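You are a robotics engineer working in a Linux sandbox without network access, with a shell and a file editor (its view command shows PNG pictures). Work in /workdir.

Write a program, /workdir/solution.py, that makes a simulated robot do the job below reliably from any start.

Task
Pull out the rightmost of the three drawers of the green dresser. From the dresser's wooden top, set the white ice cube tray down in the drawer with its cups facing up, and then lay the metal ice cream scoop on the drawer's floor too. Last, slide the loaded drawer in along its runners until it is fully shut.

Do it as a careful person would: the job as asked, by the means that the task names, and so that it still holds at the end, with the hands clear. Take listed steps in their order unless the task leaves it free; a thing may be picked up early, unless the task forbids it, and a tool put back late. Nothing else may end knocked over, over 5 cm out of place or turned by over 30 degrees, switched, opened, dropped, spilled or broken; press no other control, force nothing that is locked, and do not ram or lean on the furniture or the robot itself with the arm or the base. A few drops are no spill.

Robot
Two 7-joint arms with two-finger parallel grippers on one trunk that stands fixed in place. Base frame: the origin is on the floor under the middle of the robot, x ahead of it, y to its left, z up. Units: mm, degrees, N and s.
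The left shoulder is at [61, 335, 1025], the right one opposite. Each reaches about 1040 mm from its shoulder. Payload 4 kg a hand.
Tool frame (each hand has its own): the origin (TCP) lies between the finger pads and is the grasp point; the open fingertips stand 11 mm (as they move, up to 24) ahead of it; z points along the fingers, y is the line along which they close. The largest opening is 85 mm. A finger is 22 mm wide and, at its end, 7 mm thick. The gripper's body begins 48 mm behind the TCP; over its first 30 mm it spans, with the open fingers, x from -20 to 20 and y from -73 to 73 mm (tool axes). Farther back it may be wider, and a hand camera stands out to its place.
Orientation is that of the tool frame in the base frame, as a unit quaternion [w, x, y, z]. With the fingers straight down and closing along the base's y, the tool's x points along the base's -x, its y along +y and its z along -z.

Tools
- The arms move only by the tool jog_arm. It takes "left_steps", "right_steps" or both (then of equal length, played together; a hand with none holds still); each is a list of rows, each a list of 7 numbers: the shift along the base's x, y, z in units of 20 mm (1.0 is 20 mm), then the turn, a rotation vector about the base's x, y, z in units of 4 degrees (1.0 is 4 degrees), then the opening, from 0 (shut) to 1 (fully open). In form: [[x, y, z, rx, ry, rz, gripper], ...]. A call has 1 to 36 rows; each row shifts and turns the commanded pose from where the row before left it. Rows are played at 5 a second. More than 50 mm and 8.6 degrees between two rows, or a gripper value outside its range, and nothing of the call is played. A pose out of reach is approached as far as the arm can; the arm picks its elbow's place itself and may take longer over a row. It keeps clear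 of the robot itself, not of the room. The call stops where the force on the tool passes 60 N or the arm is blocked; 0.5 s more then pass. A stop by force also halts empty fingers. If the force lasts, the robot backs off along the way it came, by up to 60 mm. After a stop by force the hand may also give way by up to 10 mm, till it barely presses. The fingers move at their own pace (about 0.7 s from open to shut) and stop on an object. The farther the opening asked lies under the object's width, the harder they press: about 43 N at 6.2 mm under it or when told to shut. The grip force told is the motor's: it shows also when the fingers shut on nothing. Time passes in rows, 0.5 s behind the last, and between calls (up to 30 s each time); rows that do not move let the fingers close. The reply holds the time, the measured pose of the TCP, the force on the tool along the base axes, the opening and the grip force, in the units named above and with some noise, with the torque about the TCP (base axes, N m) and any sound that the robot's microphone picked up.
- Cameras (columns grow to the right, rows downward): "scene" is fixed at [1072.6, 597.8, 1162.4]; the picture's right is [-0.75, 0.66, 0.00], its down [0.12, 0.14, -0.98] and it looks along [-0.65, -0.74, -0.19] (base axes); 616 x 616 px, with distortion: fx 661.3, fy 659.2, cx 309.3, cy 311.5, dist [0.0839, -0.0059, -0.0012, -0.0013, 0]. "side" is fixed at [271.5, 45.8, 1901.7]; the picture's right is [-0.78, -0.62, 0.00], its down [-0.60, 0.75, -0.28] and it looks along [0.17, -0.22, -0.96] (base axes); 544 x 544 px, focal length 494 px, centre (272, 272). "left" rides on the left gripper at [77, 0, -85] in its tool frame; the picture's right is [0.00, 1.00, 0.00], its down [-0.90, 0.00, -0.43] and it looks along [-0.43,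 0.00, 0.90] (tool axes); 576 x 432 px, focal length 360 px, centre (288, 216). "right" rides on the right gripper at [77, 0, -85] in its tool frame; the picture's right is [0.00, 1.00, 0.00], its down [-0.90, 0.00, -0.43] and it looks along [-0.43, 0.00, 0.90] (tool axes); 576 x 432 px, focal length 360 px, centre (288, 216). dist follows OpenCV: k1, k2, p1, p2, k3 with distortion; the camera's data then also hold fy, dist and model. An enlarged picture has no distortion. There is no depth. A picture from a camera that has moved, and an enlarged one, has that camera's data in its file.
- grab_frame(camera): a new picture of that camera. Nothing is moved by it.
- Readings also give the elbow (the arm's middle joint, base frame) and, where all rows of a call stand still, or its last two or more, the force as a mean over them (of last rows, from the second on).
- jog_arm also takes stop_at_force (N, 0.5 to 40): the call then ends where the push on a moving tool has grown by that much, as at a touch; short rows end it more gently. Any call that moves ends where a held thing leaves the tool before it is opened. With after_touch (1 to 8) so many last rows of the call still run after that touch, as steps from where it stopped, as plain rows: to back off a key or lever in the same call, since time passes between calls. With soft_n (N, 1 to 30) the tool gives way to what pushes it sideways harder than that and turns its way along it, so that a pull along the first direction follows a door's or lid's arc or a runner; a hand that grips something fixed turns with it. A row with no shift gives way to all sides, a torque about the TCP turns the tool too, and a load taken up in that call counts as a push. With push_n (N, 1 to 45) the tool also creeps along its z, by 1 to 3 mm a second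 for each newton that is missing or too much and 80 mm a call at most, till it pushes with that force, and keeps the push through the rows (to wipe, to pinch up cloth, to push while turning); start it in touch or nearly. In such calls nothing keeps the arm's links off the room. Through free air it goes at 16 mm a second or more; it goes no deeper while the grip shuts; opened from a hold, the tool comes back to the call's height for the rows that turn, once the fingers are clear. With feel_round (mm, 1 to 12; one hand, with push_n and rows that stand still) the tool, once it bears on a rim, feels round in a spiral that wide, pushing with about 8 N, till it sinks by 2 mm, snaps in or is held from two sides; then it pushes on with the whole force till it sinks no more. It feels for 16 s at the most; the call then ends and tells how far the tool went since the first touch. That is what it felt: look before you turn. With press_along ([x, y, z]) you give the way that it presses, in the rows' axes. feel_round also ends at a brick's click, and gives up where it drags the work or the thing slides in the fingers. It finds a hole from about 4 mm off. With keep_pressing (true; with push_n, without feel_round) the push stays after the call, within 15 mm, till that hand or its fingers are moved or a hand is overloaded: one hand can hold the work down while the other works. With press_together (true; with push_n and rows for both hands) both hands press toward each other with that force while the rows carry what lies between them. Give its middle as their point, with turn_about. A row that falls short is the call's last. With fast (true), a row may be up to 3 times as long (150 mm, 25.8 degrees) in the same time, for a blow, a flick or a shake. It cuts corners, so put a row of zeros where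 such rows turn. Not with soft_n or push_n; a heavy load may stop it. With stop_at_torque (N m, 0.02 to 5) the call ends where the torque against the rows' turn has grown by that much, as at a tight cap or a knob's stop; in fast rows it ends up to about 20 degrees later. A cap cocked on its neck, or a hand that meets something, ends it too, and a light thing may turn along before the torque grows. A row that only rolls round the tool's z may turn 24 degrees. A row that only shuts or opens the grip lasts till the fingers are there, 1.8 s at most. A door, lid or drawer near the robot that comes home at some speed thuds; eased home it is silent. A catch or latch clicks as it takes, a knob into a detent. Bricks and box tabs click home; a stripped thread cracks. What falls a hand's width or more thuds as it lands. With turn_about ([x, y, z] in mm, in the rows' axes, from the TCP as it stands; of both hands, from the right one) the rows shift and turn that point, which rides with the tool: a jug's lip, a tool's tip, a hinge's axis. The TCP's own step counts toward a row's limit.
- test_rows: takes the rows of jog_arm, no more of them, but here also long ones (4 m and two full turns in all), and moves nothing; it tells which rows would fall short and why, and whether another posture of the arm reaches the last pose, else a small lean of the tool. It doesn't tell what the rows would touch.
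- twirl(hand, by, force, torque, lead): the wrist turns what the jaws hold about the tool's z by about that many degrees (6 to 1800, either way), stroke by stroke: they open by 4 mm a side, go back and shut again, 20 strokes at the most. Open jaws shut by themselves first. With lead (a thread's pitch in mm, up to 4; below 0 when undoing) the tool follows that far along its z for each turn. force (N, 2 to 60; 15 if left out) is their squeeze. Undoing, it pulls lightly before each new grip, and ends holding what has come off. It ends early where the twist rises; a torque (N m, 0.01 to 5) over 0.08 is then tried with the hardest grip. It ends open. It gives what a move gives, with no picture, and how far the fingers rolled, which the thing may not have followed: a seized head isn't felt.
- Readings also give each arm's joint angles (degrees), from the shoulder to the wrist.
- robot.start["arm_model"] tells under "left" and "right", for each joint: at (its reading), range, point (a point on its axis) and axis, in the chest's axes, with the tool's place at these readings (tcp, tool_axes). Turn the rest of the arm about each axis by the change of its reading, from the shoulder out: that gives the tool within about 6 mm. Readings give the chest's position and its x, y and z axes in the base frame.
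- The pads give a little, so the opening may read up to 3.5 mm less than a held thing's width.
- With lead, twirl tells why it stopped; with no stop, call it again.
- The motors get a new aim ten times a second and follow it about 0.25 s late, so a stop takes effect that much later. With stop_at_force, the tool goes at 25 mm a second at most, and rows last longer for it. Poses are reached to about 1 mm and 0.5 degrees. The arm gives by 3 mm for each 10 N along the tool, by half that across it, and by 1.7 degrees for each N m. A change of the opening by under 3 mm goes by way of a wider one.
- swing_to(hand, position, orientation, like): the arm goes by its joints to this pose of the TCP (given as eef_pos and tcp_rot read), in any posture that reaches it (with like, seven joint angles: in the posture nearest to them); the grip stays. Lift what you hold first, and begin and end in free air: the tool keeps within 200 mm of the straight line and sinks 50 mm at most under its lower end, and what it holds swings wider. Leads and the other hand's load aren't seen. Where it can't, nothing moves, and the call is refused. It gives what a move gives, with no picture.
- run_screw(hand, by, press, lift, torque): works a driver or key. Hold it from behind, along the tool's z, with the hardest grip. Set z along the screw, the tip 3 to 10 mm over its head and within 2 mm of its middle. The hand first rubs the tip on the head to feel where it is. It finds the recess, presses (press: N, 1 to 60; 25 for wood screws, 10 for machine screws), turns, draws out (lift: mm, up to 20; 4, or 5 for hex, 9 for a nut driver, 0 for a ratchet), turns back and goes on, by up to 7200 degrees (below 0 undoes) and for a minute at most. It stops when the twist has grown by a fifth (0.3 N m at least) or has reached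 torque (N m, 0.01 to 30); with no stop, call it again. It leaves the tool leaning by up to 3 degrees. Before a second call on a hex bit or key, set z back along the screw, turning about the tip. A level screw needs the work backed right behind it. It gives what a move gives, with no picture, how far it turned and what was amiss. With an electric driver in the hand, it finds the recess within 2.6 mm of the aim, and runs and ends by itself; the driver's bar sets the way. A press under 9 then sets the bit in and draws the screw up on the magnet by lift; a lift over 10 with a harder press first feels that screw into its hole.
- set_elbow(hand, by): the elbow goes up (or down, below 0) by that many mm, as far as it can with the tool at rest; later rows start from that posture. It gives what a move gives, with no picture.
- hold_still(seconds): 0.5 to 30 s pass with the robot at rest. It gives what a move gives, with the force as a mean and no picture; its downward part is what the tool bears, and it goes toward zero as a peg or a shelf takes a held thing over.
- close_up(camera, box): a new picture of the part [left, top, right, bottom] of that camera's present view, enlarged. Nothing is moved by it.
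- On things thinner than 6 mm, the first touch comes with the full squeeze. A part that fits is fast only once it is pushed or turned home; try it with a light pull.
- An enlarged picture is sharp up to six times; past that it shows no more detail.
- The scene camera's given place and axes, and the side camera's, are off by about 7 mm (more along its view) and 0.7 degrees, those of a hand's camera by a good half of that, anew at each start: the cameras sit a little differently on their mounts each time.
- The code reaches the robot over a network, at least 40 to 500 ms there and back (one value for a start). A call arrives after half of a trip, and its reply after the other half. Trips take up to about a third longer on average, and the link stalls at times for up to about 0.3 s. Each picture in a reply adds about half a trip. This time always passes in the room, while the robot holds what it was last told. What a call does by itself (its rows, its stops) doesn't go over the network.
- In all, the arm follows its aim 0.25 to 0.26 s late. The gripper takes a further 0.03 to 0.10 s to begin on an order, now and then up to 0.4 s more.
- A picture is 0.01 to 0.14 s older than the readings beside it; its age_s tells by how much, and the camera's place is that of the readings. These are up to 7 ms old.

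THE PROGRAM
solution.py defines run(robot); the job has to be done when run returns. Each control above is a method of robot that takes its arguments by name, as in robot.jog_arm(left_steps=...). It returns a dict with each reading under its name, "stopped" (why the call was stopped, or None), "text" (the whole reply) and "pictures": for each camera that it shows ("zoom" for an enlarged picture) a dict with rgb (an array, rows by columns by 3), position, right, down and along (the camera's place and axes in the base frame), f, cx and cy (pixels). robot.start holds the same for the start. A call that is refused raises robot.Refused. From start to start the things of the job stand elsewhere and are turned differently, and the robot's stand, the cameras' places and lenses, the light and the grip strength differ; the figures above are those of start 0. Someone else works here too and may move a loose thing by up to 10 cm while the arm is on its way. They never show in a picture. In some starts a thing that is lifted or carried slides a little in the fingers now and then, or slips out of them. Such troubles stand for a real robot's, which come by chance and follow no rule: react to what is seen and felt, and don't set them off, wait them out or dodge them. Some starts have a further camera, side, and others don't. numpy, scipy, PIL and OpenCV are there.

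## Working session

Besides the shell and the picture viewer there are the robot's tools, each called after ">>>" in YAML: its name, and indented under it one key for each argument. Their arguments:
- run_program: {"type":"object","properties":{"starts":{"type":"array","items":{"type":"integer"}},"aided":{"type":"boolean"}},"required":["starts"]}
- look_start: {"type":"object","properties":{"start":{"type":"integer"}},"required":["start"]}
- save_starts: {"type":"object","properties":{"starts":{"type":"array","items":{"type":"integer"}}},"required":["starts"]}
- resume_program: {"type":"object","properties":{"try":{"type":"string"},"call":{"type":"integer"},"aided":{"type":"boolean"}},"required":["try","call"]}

Start 0 reads:
time_s: 0.0
left_eef_pos: [456.1, 59.4, 1134.1]
left_tcp_rot: [0.0, 0.0, 1.0, 0.0]
left_wrist_force: [0.2, -0.2, -0.5]
left_moment: [0.02, 0.02, 0.0]
left_gripper_width: 85.1
left_grasp_force: 0.1
left_joint angles: [15.9, 26.8, -34.3, 59.8, 14.8, 97.3, 134.7]
left_elbow: [239.8, 285.2, 1402.6]
right_eef_pos: [319.5, -330.9, 1193.1]
right_tcp_rot: [0.0, 0.0, 1.0, 0.0]
right_wrist_force: [0.5, 0.2, 0.3]
right_moment: [0.01, 0.0, -0.01]
right_gripper_width: 85.5
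right_grasp_force: 0.1
right_joint angles: [-92.6, -20.5, -57.5, 84.4, -17.9, 106.2, -148.3]
right_elbow: [58.7, -176.7, 1416.0]
chest position: [0.0, -0.1, 1024.8]
chest axes: [[1.0, 0.0002, 0.0], [-0.0002, 1.0, 0.0], [0.0, 0.0, 1.0]]
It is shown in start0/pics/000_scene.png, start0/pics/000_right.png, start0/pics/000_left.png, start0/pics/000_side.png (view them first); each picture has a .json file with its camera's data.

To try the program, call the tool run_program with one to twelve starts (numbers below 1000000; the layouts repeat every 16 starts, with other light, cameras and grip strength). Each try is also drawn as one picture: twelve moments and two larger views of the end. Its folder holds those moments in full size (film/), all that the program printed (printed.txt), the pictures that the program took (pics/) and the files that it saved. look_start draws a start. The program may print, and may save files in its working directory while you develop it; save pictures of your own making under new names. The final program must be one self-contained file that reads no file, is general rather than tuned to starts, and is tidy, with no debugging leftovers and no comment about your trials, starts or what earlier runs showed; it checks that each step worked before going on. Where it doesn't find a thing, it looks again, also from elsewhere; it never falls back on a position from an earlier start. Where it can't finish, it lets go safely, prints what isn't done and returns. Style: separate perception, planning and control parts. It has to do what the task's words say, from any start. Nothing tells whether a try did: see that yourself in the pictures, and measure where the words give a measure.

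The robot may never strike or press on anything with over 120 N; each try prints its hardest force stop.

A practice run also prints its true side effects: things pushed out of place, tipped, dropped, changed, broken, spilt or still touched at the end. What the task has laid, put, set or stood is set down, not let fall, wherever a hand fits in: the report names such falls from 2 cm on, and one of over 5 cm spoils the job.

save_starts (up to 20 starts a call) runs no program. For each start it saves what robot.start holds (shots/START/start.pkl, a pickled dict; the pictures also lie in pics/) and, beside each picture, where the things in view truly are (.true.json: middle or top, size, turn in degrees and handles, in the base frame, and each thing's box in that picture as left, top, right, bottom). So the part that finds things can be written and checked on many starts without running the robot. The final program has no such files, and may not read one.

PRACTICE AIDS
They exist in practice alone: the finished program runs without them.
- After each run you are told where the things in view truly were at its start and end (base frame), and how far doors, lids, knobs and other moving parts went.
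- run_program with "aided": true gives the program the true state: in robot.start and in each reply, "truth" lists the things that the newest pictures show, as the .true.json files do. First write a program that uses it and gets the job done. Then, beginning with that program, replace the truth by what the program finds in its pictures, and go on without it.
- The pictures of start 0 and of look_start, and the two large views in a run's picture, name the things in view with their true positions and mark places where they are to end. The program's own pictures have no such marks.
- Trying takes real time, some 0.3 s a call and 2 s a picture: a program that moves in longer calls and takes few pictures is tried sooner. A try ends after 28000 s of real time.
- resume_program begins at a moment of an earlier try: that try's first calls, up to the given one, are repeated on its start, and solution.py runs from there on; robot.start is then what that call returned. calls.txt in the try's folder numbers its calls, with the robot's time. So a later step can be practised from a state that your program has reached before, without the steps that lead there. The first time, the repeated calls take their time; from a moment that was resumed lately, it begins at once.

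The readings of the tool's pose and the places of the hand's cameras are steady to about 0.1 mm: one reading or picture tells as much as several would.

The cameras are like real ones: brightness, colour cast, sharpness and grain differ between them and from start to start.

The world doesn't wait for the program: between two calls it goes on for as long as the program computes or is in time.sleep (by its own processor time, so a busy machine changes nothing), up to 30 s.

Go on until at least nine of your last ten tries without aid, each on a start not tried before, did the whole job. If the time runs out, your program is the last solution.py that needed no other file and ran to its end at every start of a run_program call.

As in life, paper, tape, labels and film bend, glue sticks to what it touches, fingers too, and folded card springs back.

```bash
cd /workdir; ls -laR . | head -50; cat start0/pics/*.json; nproc; free -g; python3 -c "import cv2, scipy, numpy; print(cv2.__version__, scipy.__version__, numpy.__version__)"; pip list 2>/dev/null
```

```text
.:
total 16
drwxr-xr-x  4 agent agent 4096 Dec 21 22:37 .
drwxr-xr-x 22 root  root  4096 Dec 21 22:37 ..
drwxr-xr-x  2 agent agent 4096 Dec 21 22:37 pics
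drwxr-xr-x  3 agent agent 4096 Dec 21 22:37 start0

./pics:
total 8
drwxr-xr-x 2 agent agent 4096 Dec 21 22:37 .
drwxr-xr-x 4 agent agent 4096 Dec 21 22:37 ..

./start0:
total 12
drwxr-xr-x 3 agent agent 4096 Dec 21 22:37 .
drwxr-xr-x 4 agent agent 4096 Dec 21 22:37 ..
drwxr-xr-x 2 agent agent 4096 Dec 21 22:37 pics

./start0/pics:
total 1476
drwxr-xr-x 2 agent agent   4096 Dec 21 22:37 .
drwxr-xr-x 3 agent agent   4096 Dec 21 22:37 ..
-rw-r--r-- 1 agent agent    191 Jan  1  1970 000_left.json
-rw-r--r-- 1 agent agent 328485 Jan  1  1970 000_left.png
-rw-r--r-- 1 agent agent    194 Jan  1  1970 000_right.json
-rw-r--r-- 1 agent agent 339498 Jan  1  1970 000_right.png
-rw-r--r-- 1 agent agent    277 Jan  1  1970 000_scene.json
-rw-r--r-- 1 agent agent 435528 Jan  1  1970 000_scene.png
-rw-r--r-- 1 agent agent    196 Jan  1  1970 000_side.json
-rw-r--r-- 1 agent agent 376440 Jan  1  1970 000_side.png
{"position": [378.6, 58.3, 1217.4], "right": [-0.0027, 1.0, -0.0006], "down": [0.9024, 0.0027, 0.431], "along": [0.431, 0.0006, -0.9024], "f": 359.6, "cx": 288.0, "cy": 216.0, "age_s": 0.055}{"position": [243.8, -331.0, 1276.7], "right": [-0.0023, 1.0, 0.0001], "down": [0.9024, 0.0021, 0.4309], "along": [0.4309, 0.0011, -0.9024], "f": 359.6, "cx": 288.0, "cy": 216.0, "age_s": 0.032}{"position": [1072.6, 597.8, 1162.4], "right": [-0.7499, 0.6615, 0.0], "down": [0.1234, 0.1399, -0.9824], "along": [-0.6499, -0.7368, -0.1866], "f": 661.3, "cx": 309.3, "cy": 311.5, "fy": 659.2, "dist": [0.0839, -0.0059, -0.0012, -0.0013, 0], "model": "radial", "age_s": 0.029}{"position": [271.5, 45.8, 1901.7], "right": [-0.7813, -0.6242, 0.0], "down": [-0.5997, 0.7506, -0.2775], "along": [0.1732, -0.2168, -0.9607], "f": 493.5, "cx": 272.0, "cy": 272.0, "age_s": 0.036}2
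               total        used        free      shared  buff/cache   available
Mem:               3           0           3           0           0           3
Swap:              0           0           0
4.12.0 1.16.1 2.3.5
```

View /workdir/start0/pics/000_scene.png

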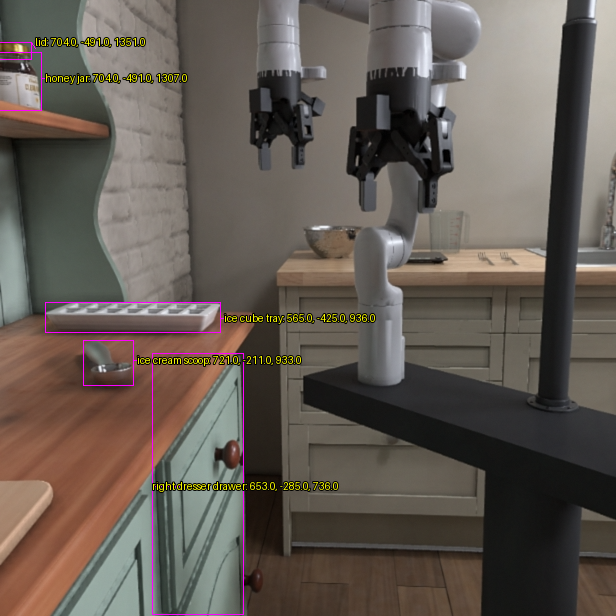

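View /workdir/start0/pics/000_side.png

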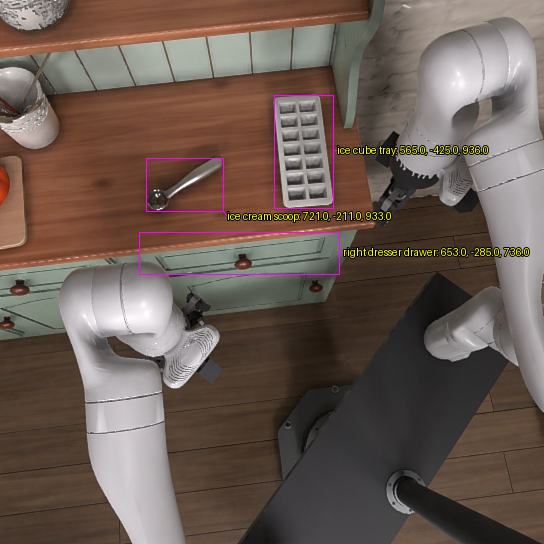

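View /workdir/start0/pics/000_left.png

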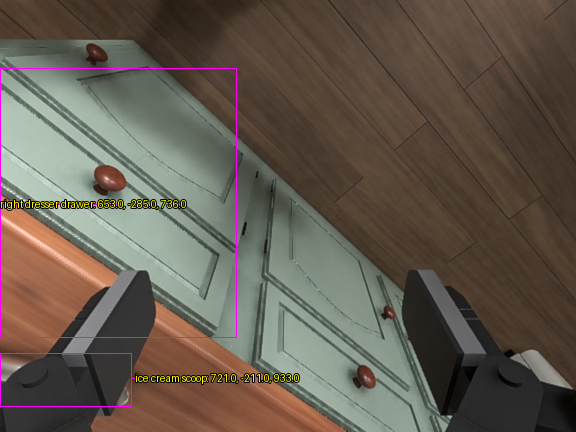

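View /workdir/start0/pics/000_right.png

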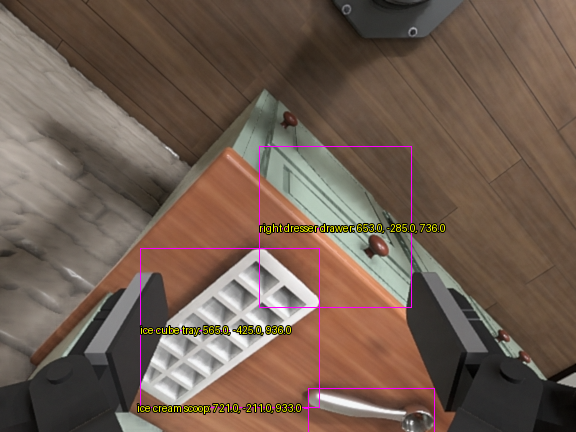

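>>> save_starts:
  starts: [0,1,2,3,4,5,6,7,8,9,10,11,12,13,14,15]

```text
shots/0: start.pkl, pics/000_scene.true.json, pics/000_right.true.json, pics/000_left.true.json, pics/000_side.true.json
shots/1: start.pkl, pics/000_scene.true.json, pics/000_right.true.json, pics/000_left.true.json, pics/000_side.true.json
shots/2: start.pkl, pics/000_scene.true.json, pics/000_right.true.json, pics/000_left.true.json, pics/000_side.true.json
shots/3: start.pkl, pics/000_scene.true.json, pics/000_right.true.json, pics/000_left.true.json, pics/000_side.true.json
shots/4: start.pkl, pics/000_scene.true.json, pics/000_right.true.json, pics/000_left.true.json, pics/000_side.true.json
shots/5: start.pkl, pics/000_scene.true.json, pics/000_right.true.json, pics/000_left.true.json, pics/000_side.true.json
shots/6: start.pkl, pics/000_scene.true.json, pics/000_right.true.json, pics/000_left.true.json, pics/000_side.true.json
shots/7: start.pkl, pics/000_scene.true.json, pics/000_right.true.json, pics/000_left.true.json, pics/000_side.true.json
shots/8: start.pkl, pics/000_scene.true.json, pics/000_right.true.json, pics/000_left.true.json, pics/000_side.true.json
shots/9: start.pkl, pics/000_scene.true.json, pics/000_right.true.json, pics/000_left.true.json, pics/000_side.true.json
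shots/10: start.pkl, pics/000_scene.true.json, pics/000_right.true.json, pics/000_left.true.json, pics/000_side.true.json
shots/11: start.pkl, pics/000_scene.true.json, pics/000_right.true.json, pics/000_left.true.json, pics/000_side.true.json
shots/12: start.pkl, pics/000_scene.true.json, pics/000_right.true.json, pics/000_left.true.json, pics/000_side.true.json
shots/13: start.pkl, pics/000_scene.true.json, pics/000_right.true.json, pics/000_left.true.json, pics/000_side.true.json
shots/14: start.pkl, pics/000_scene.true.json, pics/000_right.true.json, pics/000_left.true.json, pics/000_side.true.json
shots/15: start.pkl, pics/000_scene.true.json, pics/000_right.true.json, pics/000_left.true.json, pics/000_side.true.json
```

```bash
cd /workdir; ls shots/0 shots/0/pics; for f in shots/0/pics/*.true.json; do echo $f; cat $f; echo; done; python3 -c "
import pickle
s=pickle.load(open('shots/0/start.pkl','rb'))
for k,v in s.items():
    if k=='pictures':
        for c,p in v.items(): print(c,{a:(b.shape if a=='rgb' else b) for a,b in p.items()})
    else: print(k,v)
"
```

```text
shots/0:
pics
start.pkl

shots/0/pics:
000_left.json
000_left.png
000_left.true.json
000_right.json
000_right.png
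000_right.true.json
000_scene.json
000_scene.png
000_scene.true.json
000_side.json
000_side.png
000_side.true.json
shots/0/pics/000_left.true.json
{"time_s": 0.0, "things": [{"name": "right dresser drawer", "centre": [653.0, -285.0, 736.0], "handles": [[547.0, -179.0, 760.0]], "moves": "slides", "axis": [-0.71, 0.71, 0.0], "now": 0.0, "shut_open": [0.0, 280.0], "box": [0, 68, 236, 337]}, {"name": "ice cube tray", "centre": [565.0, -425.0, 936.0], "size": [270.0, 105.0, 32.0], "yaw": 133.0, "tilt": 0, "foot_top_z": [920.0, 952.0]}, {"name": "ice cream scoop", "centre": [721.0, -211.0, 933.0], "size": [190.0, 48.0, 26.0], "yaw": 75.0, "tilt": 0, "foot_top_z": [920.0, 946.0], "handles": [[709.0, -252.0, 933.0]], "box": [0, 353, 131, 406]}, {"name": "honey jar", "centre": [704.0, -491.0, 1307.0], "size": [70.0, 70.0, 96.0], "yaw": -135.0, "tilt": 0, "foot_top_z": [1259.0, 1355.0]}, {"name": "lid", "centre": [704.0, -491.0, 1351.0], "size": [60.0, 59.0, 14.0], "yaw": -135.0, "tilt": 0, "foot_top_z": [1344.0, 1358.0]}]}
shots/0/pics/000_right.true.json
{"time_s": 0.0, "things": [{"name": "right dresser drawer", "centre": [653.0, -285.0, 736.0], "handles": [[547.0, -179.0, 760.0]], "moves": "slides", "axis": [-0.71, 0.71, 0.0], "now": 0.0, "shut_open": [0.0, 280.0], "box": [259, 146, 411, 307]}, {"name": "ice cube tray", "centre": [565.0, -425.0, 936.0], "size": [270.0, 105.0, 32.0], "yaw": 133.0, "tilt": 0, "foot_top_z": [920.0, 952.0], "box": [140, 248, 319, 407]}, {"name": "ice cream scoop", "centre": [721.0, -211.0, 933.0], "size": [190.0, 48.0, 26.0], "yaw": 75.0, "tilt": 0, "foot_top_z": [920.0, 946.0], "handles": [[709.0, -252.0, 933.0]], "box": [308, 388, 434, 432]}, {"name": "honey jar", "centre": [704.0, -491.0, 1307.0], "size": [70.0, 70.0, 96.0], "yaw": -135.0, "tilt":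 0, "foot_top_z": [1259.0, 1355.0]}, {"name": "lid", "centre": [704.0, -491.0, 1351.0], "size": [60.0, 59.0, 14.0], "yaw": -135.0, "tilt": 0, "foot_top_z": [1344.0, 1358.0]}]}
shots/0/pics/000_scene.true.json
{"time_s": 0.0, "things": [{"name": "right dresser drawer", "centre": [653.0, -285.0, 736.0], "handles": [[547.0, -179.0, 760.0]], "moves": "slides", "axis": [-0.71, 0.71, 0.0], "now": 0.0, "shut_open": [0.0, 280.0], "box": [152, 353, 243, 614]}, {"name": "ice cube tray", "centre": [565.0, -425.0, 936.0], "size": [270.0, 105.0, 32.0], "yaw": 133.0, "tilt": 0, "foot_top_z": [920.0, 952.0], "box": [45, 302, 220, 332]}, {"name": "ice cream scoop", "centre": [721.0, -211.0, 933.0], "size": [190.0, 48.0, 26.0], "yaw": 75.0, "tilt": 0, "foot_top_z": [920.0, 946.0], "handles": [[709.0, -252.0, 933.0]], "box": [83, 340, 133, 385]}, {"name": "honey jar", "centre": [704.0, -491.0, 1307.0], "size": [70.0, 70.0, 96.0], "yaw": -135.0, "tilt": 0, "foot_top_z": [1259.0, 1355.0], "box": [-9, 52, 41, 110]}, {"name": "lid", "centre": [704.0, -491.0, 1351.0], "size": [60.0, 59.0, 14.0], "yaw": -135.0, "tilt": 0, "foot_top_z": [1344.0, 1358.0], "box": [-10, 42, 31, 59]}]}
shots/0/pics/000_side.true.json
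{"time_s": 0.0, "things": [{"name": "right dresser drawer", "centre": [653.0, -285.0, 736.0], "handles": [[547.0, -179.0, 760.0]], "moves": "slides", "axis": [-0.71, 0.71, 0.0], "now": 0.0, "shut_open": [0.0, 280.0], "box": [139, 232, 339, 274]}, {"name": "ice cube tray", "centre": [565.0, -425.0, 936.0], "size": [270.0, 105.0, 32.0], "yaw": 133.0, "tilt": 0, "foot_top_z": [920.0, 952.0], "box": [274, 95, 333, 208]}, {"name": "ice cream scoop", "centre": [721.0, -211.0, 933.0], "size": [190.0, 48.0, 26.0], "yaw": 75.0, "tilt": 0, "foot_top_z": [920.0, 946.0], "handles": [[709.0, -252.0, 933.0]], "box": [146, 158, 223, 211]}, {"name": "honey jar", "centre": [704.0, -491.0, 1307.0], "size": [70.0, 70.0, 96.0], "yaw": -135.0, "tilt": 0, "foot_top_z": [1259.0, 1355.0]}, {"name": "lid", "centre": [704.0, -491.0, 1351.0], "size": [60.0, 59.0, 14.0], "yaw": -135.0, "tilt": 0, "foot_top_z": [1344.0, 1358.0]}]}
stopped None
text time_s: 0.0
left_eef_pos: [456.1, 59.4, 1134.1]
left_tcp_rot: [0.0, 0.0, 1.0, 0.0]
left_wrist_force: [0.2, -0.2, -0.5]
left_moment: [0.02, 0.02, 0.0]
left_gripper_width: 85.1
left_grasp_force: 0.1
left_joint angles: [15.9, 26.8, -34.3, 59.8, 14.8, 97.3, 134.7]
left_elbow: [239.8, 285.2, 1402.6]
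right_eef_pos: [319.5, -330.9, 1193.1]
right_tcp_rot: [0.0, 0.0, 1.0, 0.0]
right_wrist_force: [0.5, 0.2, 0.3]
right_moment: [0.01, 0.0, -0.01]
right_gripper_width: 85.5
right_grasp_force: 0.1
right_joint angles: [-92.6, -20.5, -57.5, 84.4, -17.9, 106.2, -148.3]
right_elbow: [58.7, -176.7, 1416.0]
chest position: [0.0, -0.1, 1024.8]
chest axes: [[1.0, 0.0002, 0.0], [-0.0002, 1.0, 0.0], [0.0, 0.0, 1.0]]
time_s 0.0
left_eef_pos [456.1, 59.4, 1134.1]
left_tcp_rot [0.0, 0.0, 1.0, 0.0]
left_wrist_force [0.2, -0.2, -0.5]
left_moment [0.02, 0.02, 0.0]
left_gripper_width 85.1
left_grasp_force 0.1
left_joint angles [15.9, 26.8, -34.3, 59.8, 14.8, 97.3, 134.7]
left_elbow [239.8, 285.2, 1402.6]
right_eef_pos [319.5, -330.9, 1193.1]
right_tcp_rot [0.0, 0.0, 1.0, 0.0]
right_wrist_force [0.5, 0.2, 0.3]
right_moment [0.01, 0.0, -0.01]
right_gripper_width 85.5
right_grasp_force 0.1
right_joint angles [-92.6, -20.5, -57.5, 84.4, -17.9, 106.2, -148.3]
right_elbow [58.7, -176.7, 1416.0]
chest position [0.0, -0.1, 1024.8]
chest axes [[1.0, 0.0002, 0.0], [-0.0002, 1.0, 0.0], [0.0, 0.0, 1.0]]
scene {'position': array([1072.6,  597.8, 1162.4]), 'right': array([-0.7499,  0.6615,  0.    ]), 'down': array([ 0.1234,  0.1399, -0.9824]), 'along': array([-0.6499, -0.7368, -0.1866]), 'f': 661.3, 'cx': 309.3, 'cy': 311.5, 'fy': 659.2, 'dist': array([ 0.0839, -0.0059, -0.0012, -0.0013,  0.    ]), 'model': 'radial', 'age_s': 0.029, 'rgb': (616, 616, 3)}
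right {'position': array([ 243.8, -331. , 1276.7]), 'right': array([-2.3e-03,  1.0e+00,  1.0e-04]), 'down': array([0.9024, 0.0021, 0.4309]), 'along': array([ 0.4309,  0.0011, -0.9024]), 'f': 359.6, 'cx': 288.0, 'cy': 216.0, 'age_s': 0.032, 'rgb': (432, 576, 3)}
left {'position': array([ 378.6,   58.3, 1217.4]), 'right': array([-2.7e-03,  1.0e+00, -6.0e-04]), 'down': array([0.9024, 0.0027, 0.431 ]), 'along': array([ 4.310e-01,  6.000e-04, -9.024e-01]), 'f': 359.6, 'cx': 288.0, 'cy': 216.0, 'age_s': 0.055, 'rgb': (432, 576, 3)}
side {'position': array([ 271.5,   45.8, 1901.7]), 'right': array([-0.7813, -0.6242,  0.    ]), 'down': array([-0.5997,  0.7506, -0.2775]), 'along': array([ 0.1732, -0.2168, -0.9607]), 'f': 493.5, 'cx': 272.0, 'cy': 272.0, 'age_s': 0.036, 'rgb': (544, 544, 3)}
arm_model {'left': {'at': [15.87, 26.82, -34.29, 59.77, 14.84, 97.29, 134.71], 'range': [[-175.0, 175.0], [-126.0, 126.0], [-175.0, 175.0], [2.0, 145.0], [-175.0, 175.0], [-117.0, 117.0], [-175.0, 175.0]], 'point': [[60.0, 330.0, -128.4], [61.5, 335.2, 0.0], [154.5, 315.3, 187.7], [241.3, 285.2, 377.1], [382.3, 134.1, 405.3], [456.1, 59.4, 418.7], [456.0, 59.2, 251.3]], 'axis': [[0.0, 0.0, -1.0], [0.2735, 0.9619, 0.0], [0.434, -0.1234, 0.8924], [0.7096, 0.6572, -0.2542], [0.6981, -0.7046, 0.1272], [0.7104, 0.7038, -0.0001], [0.0002, -0.0004, -1.0]], 'slides': [False, False, False, False, False, False, False], 'tcp': [456.1, 59.1, 109.2], 'tool_axes': [[-1.0, -0.0005, -0.0002], [-0.0005, 1.0, -0.0004], [0.0002, -0.0004, -1.0]]}, 'right': {'at': [-92.63, -20.51, -57.51, 84.42, -17.92, 106.16, -148.29], 'range': [[-175.0, 175.0], [-126.0, 126.0], [-175.0, 175.0], [2.0, 145.0], [-175.0, 175.0], [-117.0, 117.0], [-175.0, 175.0]], 'point': [[60.0, -330.0, -128.4], [54.6, -329.8, 0.0], [51.6, -255.8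, 197.0], [58.7, -177.3, 392.2], [232.7, -277.7, 448.3], [319.3, -331.0, 477.8], [319.4, -330.8, 310.4]], 'axis': [[0.0, 0.0, 1.0], [0.9989, -0.0459, 0.0], [-0.0161, -0.35, -0.9366], [0.5729, 0.7645, -0.2955], [-0.8172, 0.5048, -0.2783], [0.5255, 0.8508, 0.0001], [0.0, -0.0001, 1.0]], 'slides': [False, False, False, False, False, False, False], 'tcp': [319.4, -330.8, 168.3], 'tool_axes': [[-1.0, -0.0001, 0.0], [-0.0001, 1.0, 0.0001], [0.0, 0.0001, -1.0]]}}
```

```bash
cd /workdir; mkdir -p dev; cat > dev/summ.py <<'E'
import pickle, json, glob, numpy as np, sys
ss=[int(a) for a in sys.argv[1:]] or range(16)
for i in ss:
    s=pickle.load(open(f'shots/{i}/start.pkl','rb'))
    T={}
    for f in glob.glob(f'shots/{i}/pics/*.true.json'):
        for t in json.load(open(f))['things']: T[t['name']]=t
    d=T['right dresser drawer']
    a=np.array(d['axis']); h=np.array(d['handles'][0]); u=np.array([-a[1],a[0],0])
    print(i,'cams',list(s['pictures']),'L',s['left_eef_pos'],'R',s['right_eef_pos'], s['chest position'])
    print('   knob',h,'axis',round(np.degrees(np.arctan2(a[1],a[0])),1),d['shut_open'], 'centre',d['centre'])
    for n,t in T.items():
        if n==d['name']: continue
        c=np.array(t['centre'])-h
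        print('     ',n,t['centre'],'rel out %.0f lat %.0f z %.0f'%(c@a,c@u,c[2]),t.get('size'),'yaw rel', (t.get('yaw',0)-np.degrees(np.arctan2(a[1],a[0]))+180)%360//1-180, t.get('foot_top_z'))
E
python3 dev/summ.py
```

```text
0 cams ['scene', 'right', 'left', 'side'] L [456.1, 59.4, 1134.1] R [319.5, -330.9, 1193.1] [0.0, -0.1, 1024.8]
   knob [ 547. -179.  760.] axis 135.0 [0.0, 280.0] centre [653.0, -285.0, 736.0]
      ice cube tray [565.0, -425.0, 936.0] rel out -187 lat 162 z 176 [270.0, 105.0, 32.0] yaw rel -2.0 [920.0, 952.0]
      ice cream scoop [721.0, -211.0, 933.0] rel out -146 lat -101 z 173 [190.0, 48.0, 26.0] yaw rel -60.0 [920.0, 946.0]
      honey jar [704.0, -491.0, 1307.0] rel out -333 lat 110 z 547 [70.0, 70.0, 96.0] yaw rel 90.0 [1259.0, 1355.0]
      lid [704.0, -491.0, 1351.0] rel out -333 lat 110 z 591 [60.0, 59.0, 14.0] yaw rel 90.0 [1344.0, 1358.0]
1 cams ['scene', 'right', 'left', 'side'] L [348.1, 142.6, 1174.5] R [343.7, -152.5, 1189.0] [0.1, 0.1, 1024.7]
   knob [511. -73. 760.] axis 135.0 [0.0, 280.0] centre [617.0, -179.0, 736.0]
      ice cube tray [659.0, -284.0, 936.0] rel out -255 lat 45 z 176 [270.0, 105.0, 32.0] yaw rel 86.0 [920.0, 952.0]
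      ice cream scoop [713.0, -11.0, 933.0] rel out -99 lat -187 z 173 [190.0, 48.0, 26.0] yaw rel 51.0 [920.0, 946.0]
      honey jar [668.0, -385.0, 1307.0] rel out -333 lat 110 z 547 [70.0, 70.0, 96.0] yaw rel 90.0 [1259.0, 1355.0]
      lid [668.0, -385.0, 1351.0] rel out -333 lat 110 z 591 [60.0, 59.0, 14.0] yaw rel 90.0 [1344.0, 1358.0]
2 cams ['scene', 'right', 'left', 'side'] L [539.1, 67.7, 1107.9] R [405.7, -215.8, 1146.4] [0.2, -0.0, 1024.7]
   knob [ 476. -108.  760.] axis 135.0 [0.0, 280.0] centre [582.0, -214.0, 736.0]
      ice cube tray [583.0, -281.0, 936.0] rel out -199 lat 47 z 176 [270.0, 105.0, 32.0] yaw rel -91.0 [920.0, 952.0]
      ice cream scoop [617.0, -40.0, 933.0] rel out -52 lat -148 z 173 [190.0, 48.0, 26.0] yaw rel 79.0 [920.0, 946.0]
      honey jar [633.0, -421.0, 1307.0] rel out -334 lat 111 z 547 [70.0, 70.0, 96.0] yaw rel 90.0 [1259.0, 1355.0]
      lid [633.0, -421.0, 1351.0] rel out -334 lat 111 z 591 [60.0, 59.0, 14.0] yaw rel 90.0 [1344.0, 1358.0]
      serving spoon [980.0, -45.0, 1019.0] rel out -313 lat -403 z 259 [235.0, 50.0, 11.0] yaw rel 46.0 [932.0, 1107.0]
      dessert spoon [980.0, -24.0, 1021.0] rel out -298 lat -417 z 261 [235.0, 34.0, 11.0] yaw rel 1.0 [923.0, 1120.0]
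3 cams ['scene', 'right', 'left', 'side'] L [339.7, 162.0, 1181.1] R [433.8, -153.2, 1146.6] [0.1, -0.3, 1024.7]
   knob [547. -37. 760.] axis 135.0 [0.0, 280.0] centre [653.0, -144.0, 736.0]
      ice cube tray [709.0, -148.0, 936.0] rel out -194 lat -36 z 176 [270.0, 105.0, 32.0] yaw rel 20.0 [920.0, 952.0]
      ice cream scoop [829.0, 154.0, 933.0] rel out -65 lat -336 z 173 [190.0, 48.0, 26.0] yaw rel -100.0 [920.0, 946.0]
      honey jar [704.0, -350.0, 1307.0] rel out -334 lat 111 z 547 [70.0, 70.0, 96.0] yaw rel 90.0 [1259.0, 1355.0]
      lid [704.0, -350.0, 1351.0] rel out -334 lat 111 z 591 [60.0, 59.0, 14.0] yaw rel 90.0 [1344.0, 1358.0]
4 cams ['scene', 'right', 'left', 'side'] L [365.2, 90.0, 1184.3] R [374.5, -267.5, 1157.7] [0.1, -0.0, 1024.7]
   knob [ 476. -108.  760.] axis 135.0 [0.0, 280.0] centre [582.0, -214.0, 736.0]
      ice cube tray [533.0, -333.0, 936.0] rel out -200 lat 119 z 176 [270.0, 105.0, 32.0] yaw rel 91.0 [920.0, 952.0]
      ice cream scoop [742.0, -150.0, 933.0] rel out -219 lat -159 z 173 [190.0, 48.0, 26.0] yaw rel -50.0 [920.0, 946.0]
      honey jar [633.0, -421.0, 1307.0] rel out -334 lat 111 z 547 [70.0, 70.0, 96.0] yaw rel 90.0 [1259.0, 1355.0]
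      lid [633.0, -421.0, 1351.0] rel out -334 lat 111 z 591 [60.0, 59.0, 14.0] yaw rel 90.0 [1344.0, 1358.0]
5 cams ['scene', 'right', 'left', 'side'] L [364.7, 91.2, 1197.4] R [313.2, -208.7, 1202.1] [0.0, 0.1, 1024.9]
   knob [511. -73. 760.] axis 135.0 [0.0, 280.0] centre [617.0, -179.0, 736.0]
      ice cube tray [569.0, -251.0, 936.0] rel out -168 lat 85 z 176 [270.0, 105.0, 32.0] yaw rel 26.0 [920.0, 952.0]
      ice cream scoop [773.0, -223.0, 933.0] rel out -293 lat -80 z 173 [190.0, 48.0, 26.0] yaw rel 175.0 [920.0, 946.0]
      honey jar [668.0, -385.0, 1307.0] rel out -333 lat 110 z 547 [70.0, 70.0, 96.0] yaw rel 90.0 [1259.0, 1355.0]
      lid [668.0, -385.0, 1351.0] rel out -333 lat 110 z 591 [60.0, 59.0, 14.0] yaw rel 90.0 [1344.0, 1358.0]
6 cams ['scene', 'right', 'left', 'side'] L [363.8, 95.6, 1156.8] R [391.7, -240.8, 1132.6] [-0.2, 0.0, 1024.8]
   knob [ 547. -108.  760.] axis 135.0 [0.0, 280.0] centre [653.0, -214.0, 736.0]
      ice cube tray [658.0, -176.0, 936.0] rel out -127 lat -31 z 176 [270.0, 105.0, 32.0] yaw rel 77.0 [920.0, 952.0]
      ice cream scoop [873.0, -242.0, 933.0] rel out -327 lat -136 z 173 [190.0, 48.0, 26.0] yaw rel -146.0 [920.0, 946.0]
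      honey jar [704.0, -421.0, 1307.0] rel out -334 lat 111 z 547 [70.0, 70.0, 96.0] yaw rel 90.0 [1259.0, 1355.0]
      lid [704.0, -421.0, 1351.0] rel out -334 lat 111 z 591 [60.0, 59.0, 14.0] yaw rel 90.0 [1344.0, 1358.0]
7 cams ['scene', 'right', 'left', 'side'] L [371.0, 62.0, 1178.2] R [356.7, -290.7, 1215.7] [-0.1, 0.1, 1024.7]
   knob [ 511. -143.  760.] axis 135.0 [0.0, 280.0] centre [617.0, -250.0, 736.0]
      ice cube tray [543.0, -352.0, 936.0] rel out -171 lat 126 z 176 [270.0, 105.0, 32.0] yaw rel -73.0 [920.0, 952.0]
      ice cream scoop [774.0, -142.0, 933.0] rel out -186 lat -187 z 173 [190.0, 48.0, 26.0] yaw rel -39.0 [920.0, 946.0]
      honey jar [668.0, -456.0, 1307.0] rel out -334 lat 111 z 547 [70.0, 70.0, 96.0] yaw rel 90.0 [1259.0, 1355.0]
      lid [668.0, -456.0, 1351.0] rel out -334 lat 111 z 591 [60.0, 59.0, 14.0] yaw rel 90.0 [1344.0, 1358.0]
8 cams ['scene', 'right', 'left', 'side'] L [360.9, 104.6, 1191.8] R [396.6, -232.9, 1181.4] [0.0, 0.0, 1024.8]
   knob [ 547. -108.  760.] axis 135.0 [0.0, 280.0] centre [653.0, -214.0, 736.0]
      ice cube tray [689.0, -358.0, 936.0] rel out -278 lat 77 z 176 [270.0, 105.0, 32.0] yaw rel 41.0 [920.0, 952.0]
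      ice cream scoop [766.0, -3.0, 933.0] rel out -81 lat -230 z 173 [190.0, 48.0, 26.0] yaw rel -8.0 [920.0, 946.0]
      honey jar [704.0, -421.0, 1307.0] rel out -334 lat 111 z 547 [70.0, 70.0, 96.0] yaw rel 90.0 [1259.0, 1355.0]
      lid [704.0, -421.0, 1351.0] rel out -334 lat 111 z 591 [60.0, 59.0, 14.0] yaw rel 90.0 [1344.0, 1358.0]
9 cams ['scene', 'right', 'left', 'side'] L [457.2, 46.9, 1144.3] R [303.3, -222.6, 1237.7] [-0.0, -0.2, 1024.8]
   knob [ 547. -179.  760.] axis 135.0 [0.0, 280.0] centre [653.0, -285.0, 736.0]
      ice cube tray [708.0, -415.0, 936.0] rel out -282 lat 53 z 176 [270.0, 105.0, 32.0] yaw rel 109.0 [920.0, 952.0]
      ice cream scoop [841.0, -39.0, 933.0] rel out -109 lat -308 z 173 [190.0, 48.0, 26.0] yaw rel 64.0 [920.0, 946.0]
10 cams ['scene', 'right', 'left', 'side'] L [370.3, 66.5, 1134.5] R [389.3, -244.8, 1174.7] [0.1, -0.0, 1024.9]
   knob [ 476. -108.  760.] axis 135.0 [0.0, 280.0] centre [582.0, -214.0, 736.0]
      ice cube tray [558.0, -361.0, 936.0] rel out -238 lat 121 z 176 [270.0, 105.0, 32.0] yaw rel 48.0 [920.0, 952.0]
      ice cream scoop [735.0, -112.0, 933.0] rel out -187 lat -181 z 173 [190.0, 48.0, 26.0] yaw rel -34.0 [920.0, 946.0]
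      honey jar [633.0, -421.0, 1307.0] rel out -334 lat 111 z 547 [70.0, 70.0, 96.0] yaw rel 90.0 [1259.0, 1355.0]
      lid [633.0, -421.0, 1351.0] rel out -334 lat 111 z 591 [60.0, 59.0, 14.0] yaw rel 90.0 [1344.0, 1358.0]
11 cams ['scene', 'right', 'left', 'side'] L [364.2, 93.3, 1143.1] R [384.1, -252.2, 1173.6] [-0.2, 0.1, 1024.7]
   knob [582. -73. 760.] axis 135.0 [0.0, 280.0] centre [688.0, -179.0, 736.0]
      ice cube tray [759.0, -263.0, 936.0] rel out -261 lat 9 z 176 [270.0, 105.0, 32.0] yaw rel -171.0 [920.0, 952.0]
      ice cream scoop [889.0, -80.0, 933.0] rel out -223 lat -213 z 173 [190.0, 48.0, 26.0] yaw rel -167.0 [920.0, 946.0]
      honey jar [739.0, -385.0, 1307.0] rel out -333 lat 110 z 547 [70.0, 70.0, 96.0] yaw rel 90.0 [1259.0, 1355.0]
      lid [739.0, -385.0, 1351.0] rel out -333 lat 110 z 591 [60.0, 59.0, 14.0] yaw rel 90.0 [1344.0, 1358.0]
12 cams ['scene', 'right', 'left', 'side'] L [363.3, 97.7, 1178.1] R [389.9, -244.2, 1148.9] [-0.1, 0.1, 1024.9]
   knob [ 511. -143.  760.] axis 135.0 [0.0, 280.0] centre [617.0, -250.0, 736.0]
      ice cube tray [745.0, -377.0, 936.0] rel out -332 lat 0 z 176 [270.0, 105.0, 32.0] yaw rel -95.0 [920.0, 952.0]
      ice cream scoop [708.0, -47.0, 933.0] rel out -72 lat -208 z 173 [190.0, 48.0, 26.0] yaw rel -35.0 [920.0, 946.0]
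      honey jar [668.0, -456.0, 1307.0] rel out -334 lat 111 z 547 [70.0, 70.0, 96.0] yaw rel 90.0 [1259.0, 1355.0]
      lid [668.0, -456.0, 1351.0] rel out -334 lat 111 z 591 [60.0, 59.0, 14.0] yaw rel 90.0 [1344.0, 1358.0]
13 cams ['scene', 'right', 'left', 'side'] L [448.2, 102.8, 1108.2] R [384.7, -252.1, 1159.5] [-0.1, 0.0, 1024.8]
   knob [ 547. -108.  760.] axis 135.0 [0.0, 280.0] centre [653.0, -214.0, 736.0]
      ice cube tray [674.0, -325.0, 936.0] rel out -244 lat 64 z 176 [270.0, 105.0, 32.0] yaw rel -13.0 [920.0, 952.0]
      ice cream scoop [863.0, 93.0, 933.0] rel out -82 lat -367 z 173 [190.0, 48.0, 26.0] yaw rel 16.0 [920.0, 946.0]
      honey jar [704.0, -421.0, 1307.0] rel out -334 lat 111 z 547 [70.0, 70.0, 96.0] yaw rel 90.0 [1259.0, 1355.0]
      lid [704.0, -421.0, 1351.0] rel out -334 lat 111 z 591 [60.0, 59.0, 14.0] yaw rel 90.0 [1344.0, 1358.0]
14 cams ['scene', 'right', 'left', 'side'] L [458.6, 32.7, 1141.1] R [375.7, -264.8, 1144.8] [-0.2, -0.1, 1024.9]
   knob [ 582. -144.  760.] axis 135.0 [0.0, 280.0] centre [688.0, -250.0, 736.0]
      ice cube tray [663.0, -341.0, 936.0] rel out -197 lat 82 z 176 [270.0, 105.0, 32.0] yaw rel 109.0 [920.0, 952.0]
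      ice cream scoop [816.0, -198.0, 933.0] rel out -204 lat -128 z 173 [190.0, 48.0, 26.0] yaw rel 9.0 [920.0, 946.0]
      honey jar [739.0, -456.0, 1307.0] rel out -333 lat 110 z 547 [70.0, 70.0, 96.0] yaw rel 90.0 [1259.0, 1355.0]
15 cams ['scene', 'right', 'left', 'side'] L [367.9, 79.5, 1167.8] R [387.9, -246.9, 1132.2] [0.1, 0.1, 1024.7]
   knob [582. -73. 760.] axis 135.0 [0.0, 280.0] centre [688.0, -179.0, 736.0]
      ice cube tray [720.0, -348.0, 936.0] rel out -293 lat 97 z 176 [270.0, 105.0, 32.0] yaw rel -79.0 [920.0, 952.0]
      ice cream scoop [678.0, -117.0, 933.0] rel out -99 lat -37 z 173 [190.0, 48.0, 26.0] yaw rel 48.0 [920.0, 946.0]
      honey jar [739.0, -385.0, 1307.0] rel out -333 lat 110 z 547 [70.0, 70.0, 96.0] yaw rel 90.0 [1259.0, 1355.0]
      lid [739.0, -385.0, 1351.0] rel out -333 lat 110 z 591 [60.0, 59.0, 14.0] yaw rel 90.0 [1344.0, 1358.0]
```

```bash
cd /workdir; cat > dev/mont.py <<'E'
import sys, cv2, numpy as np
def mont(files,out,cols=4,w=480,labels=None):
    ims=[]
    for k,f in enumerate(files):
        im=cv2.imread(f) if isinstance(f,str) else f
        if im is None: im=np.zeros((10,10,3),np.uint8)
        im=cv2.resize(im,(w,int(im.shape[0]*w/im.shape[1])),interpolation=cv2.INTER_AREA if w<im.shape[1] else cv2.INTER_CUBIC)
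        lab=labels[k] if labels else (f[-30:] if isinstance(f,str) else str(k))
        cv2.putText(im,lab,(3,14),0,0.45,(0,255,255),1)
        ims.append(im)
    h=max(i.shape[0] for i in ims)
    ims=[cv2.copyMakeBorder(i,0,h-i.shape[0],0,0,0) for i in ims]
    while len(ims)%cols: ims.append(np.zeros_like(ims[0]))
    cv2.imwrite(out,np.vstack([np.hstack(ims[i:i+cols]) for i in range(0,len(ims),cols)]))
if __name__=='__main__':
    mont(sys.argv[4:],sys.argv[1],int(sys.argv[2]),int(sys.argv[3]))
E
for c in scene side left right; do python3 dev/mont.py dev/m_$c.png 4 460 $(for i in $(seq 0 15); do echo shots/$i/pics/000_$c.png; done); done
```

```text
(no output)
```

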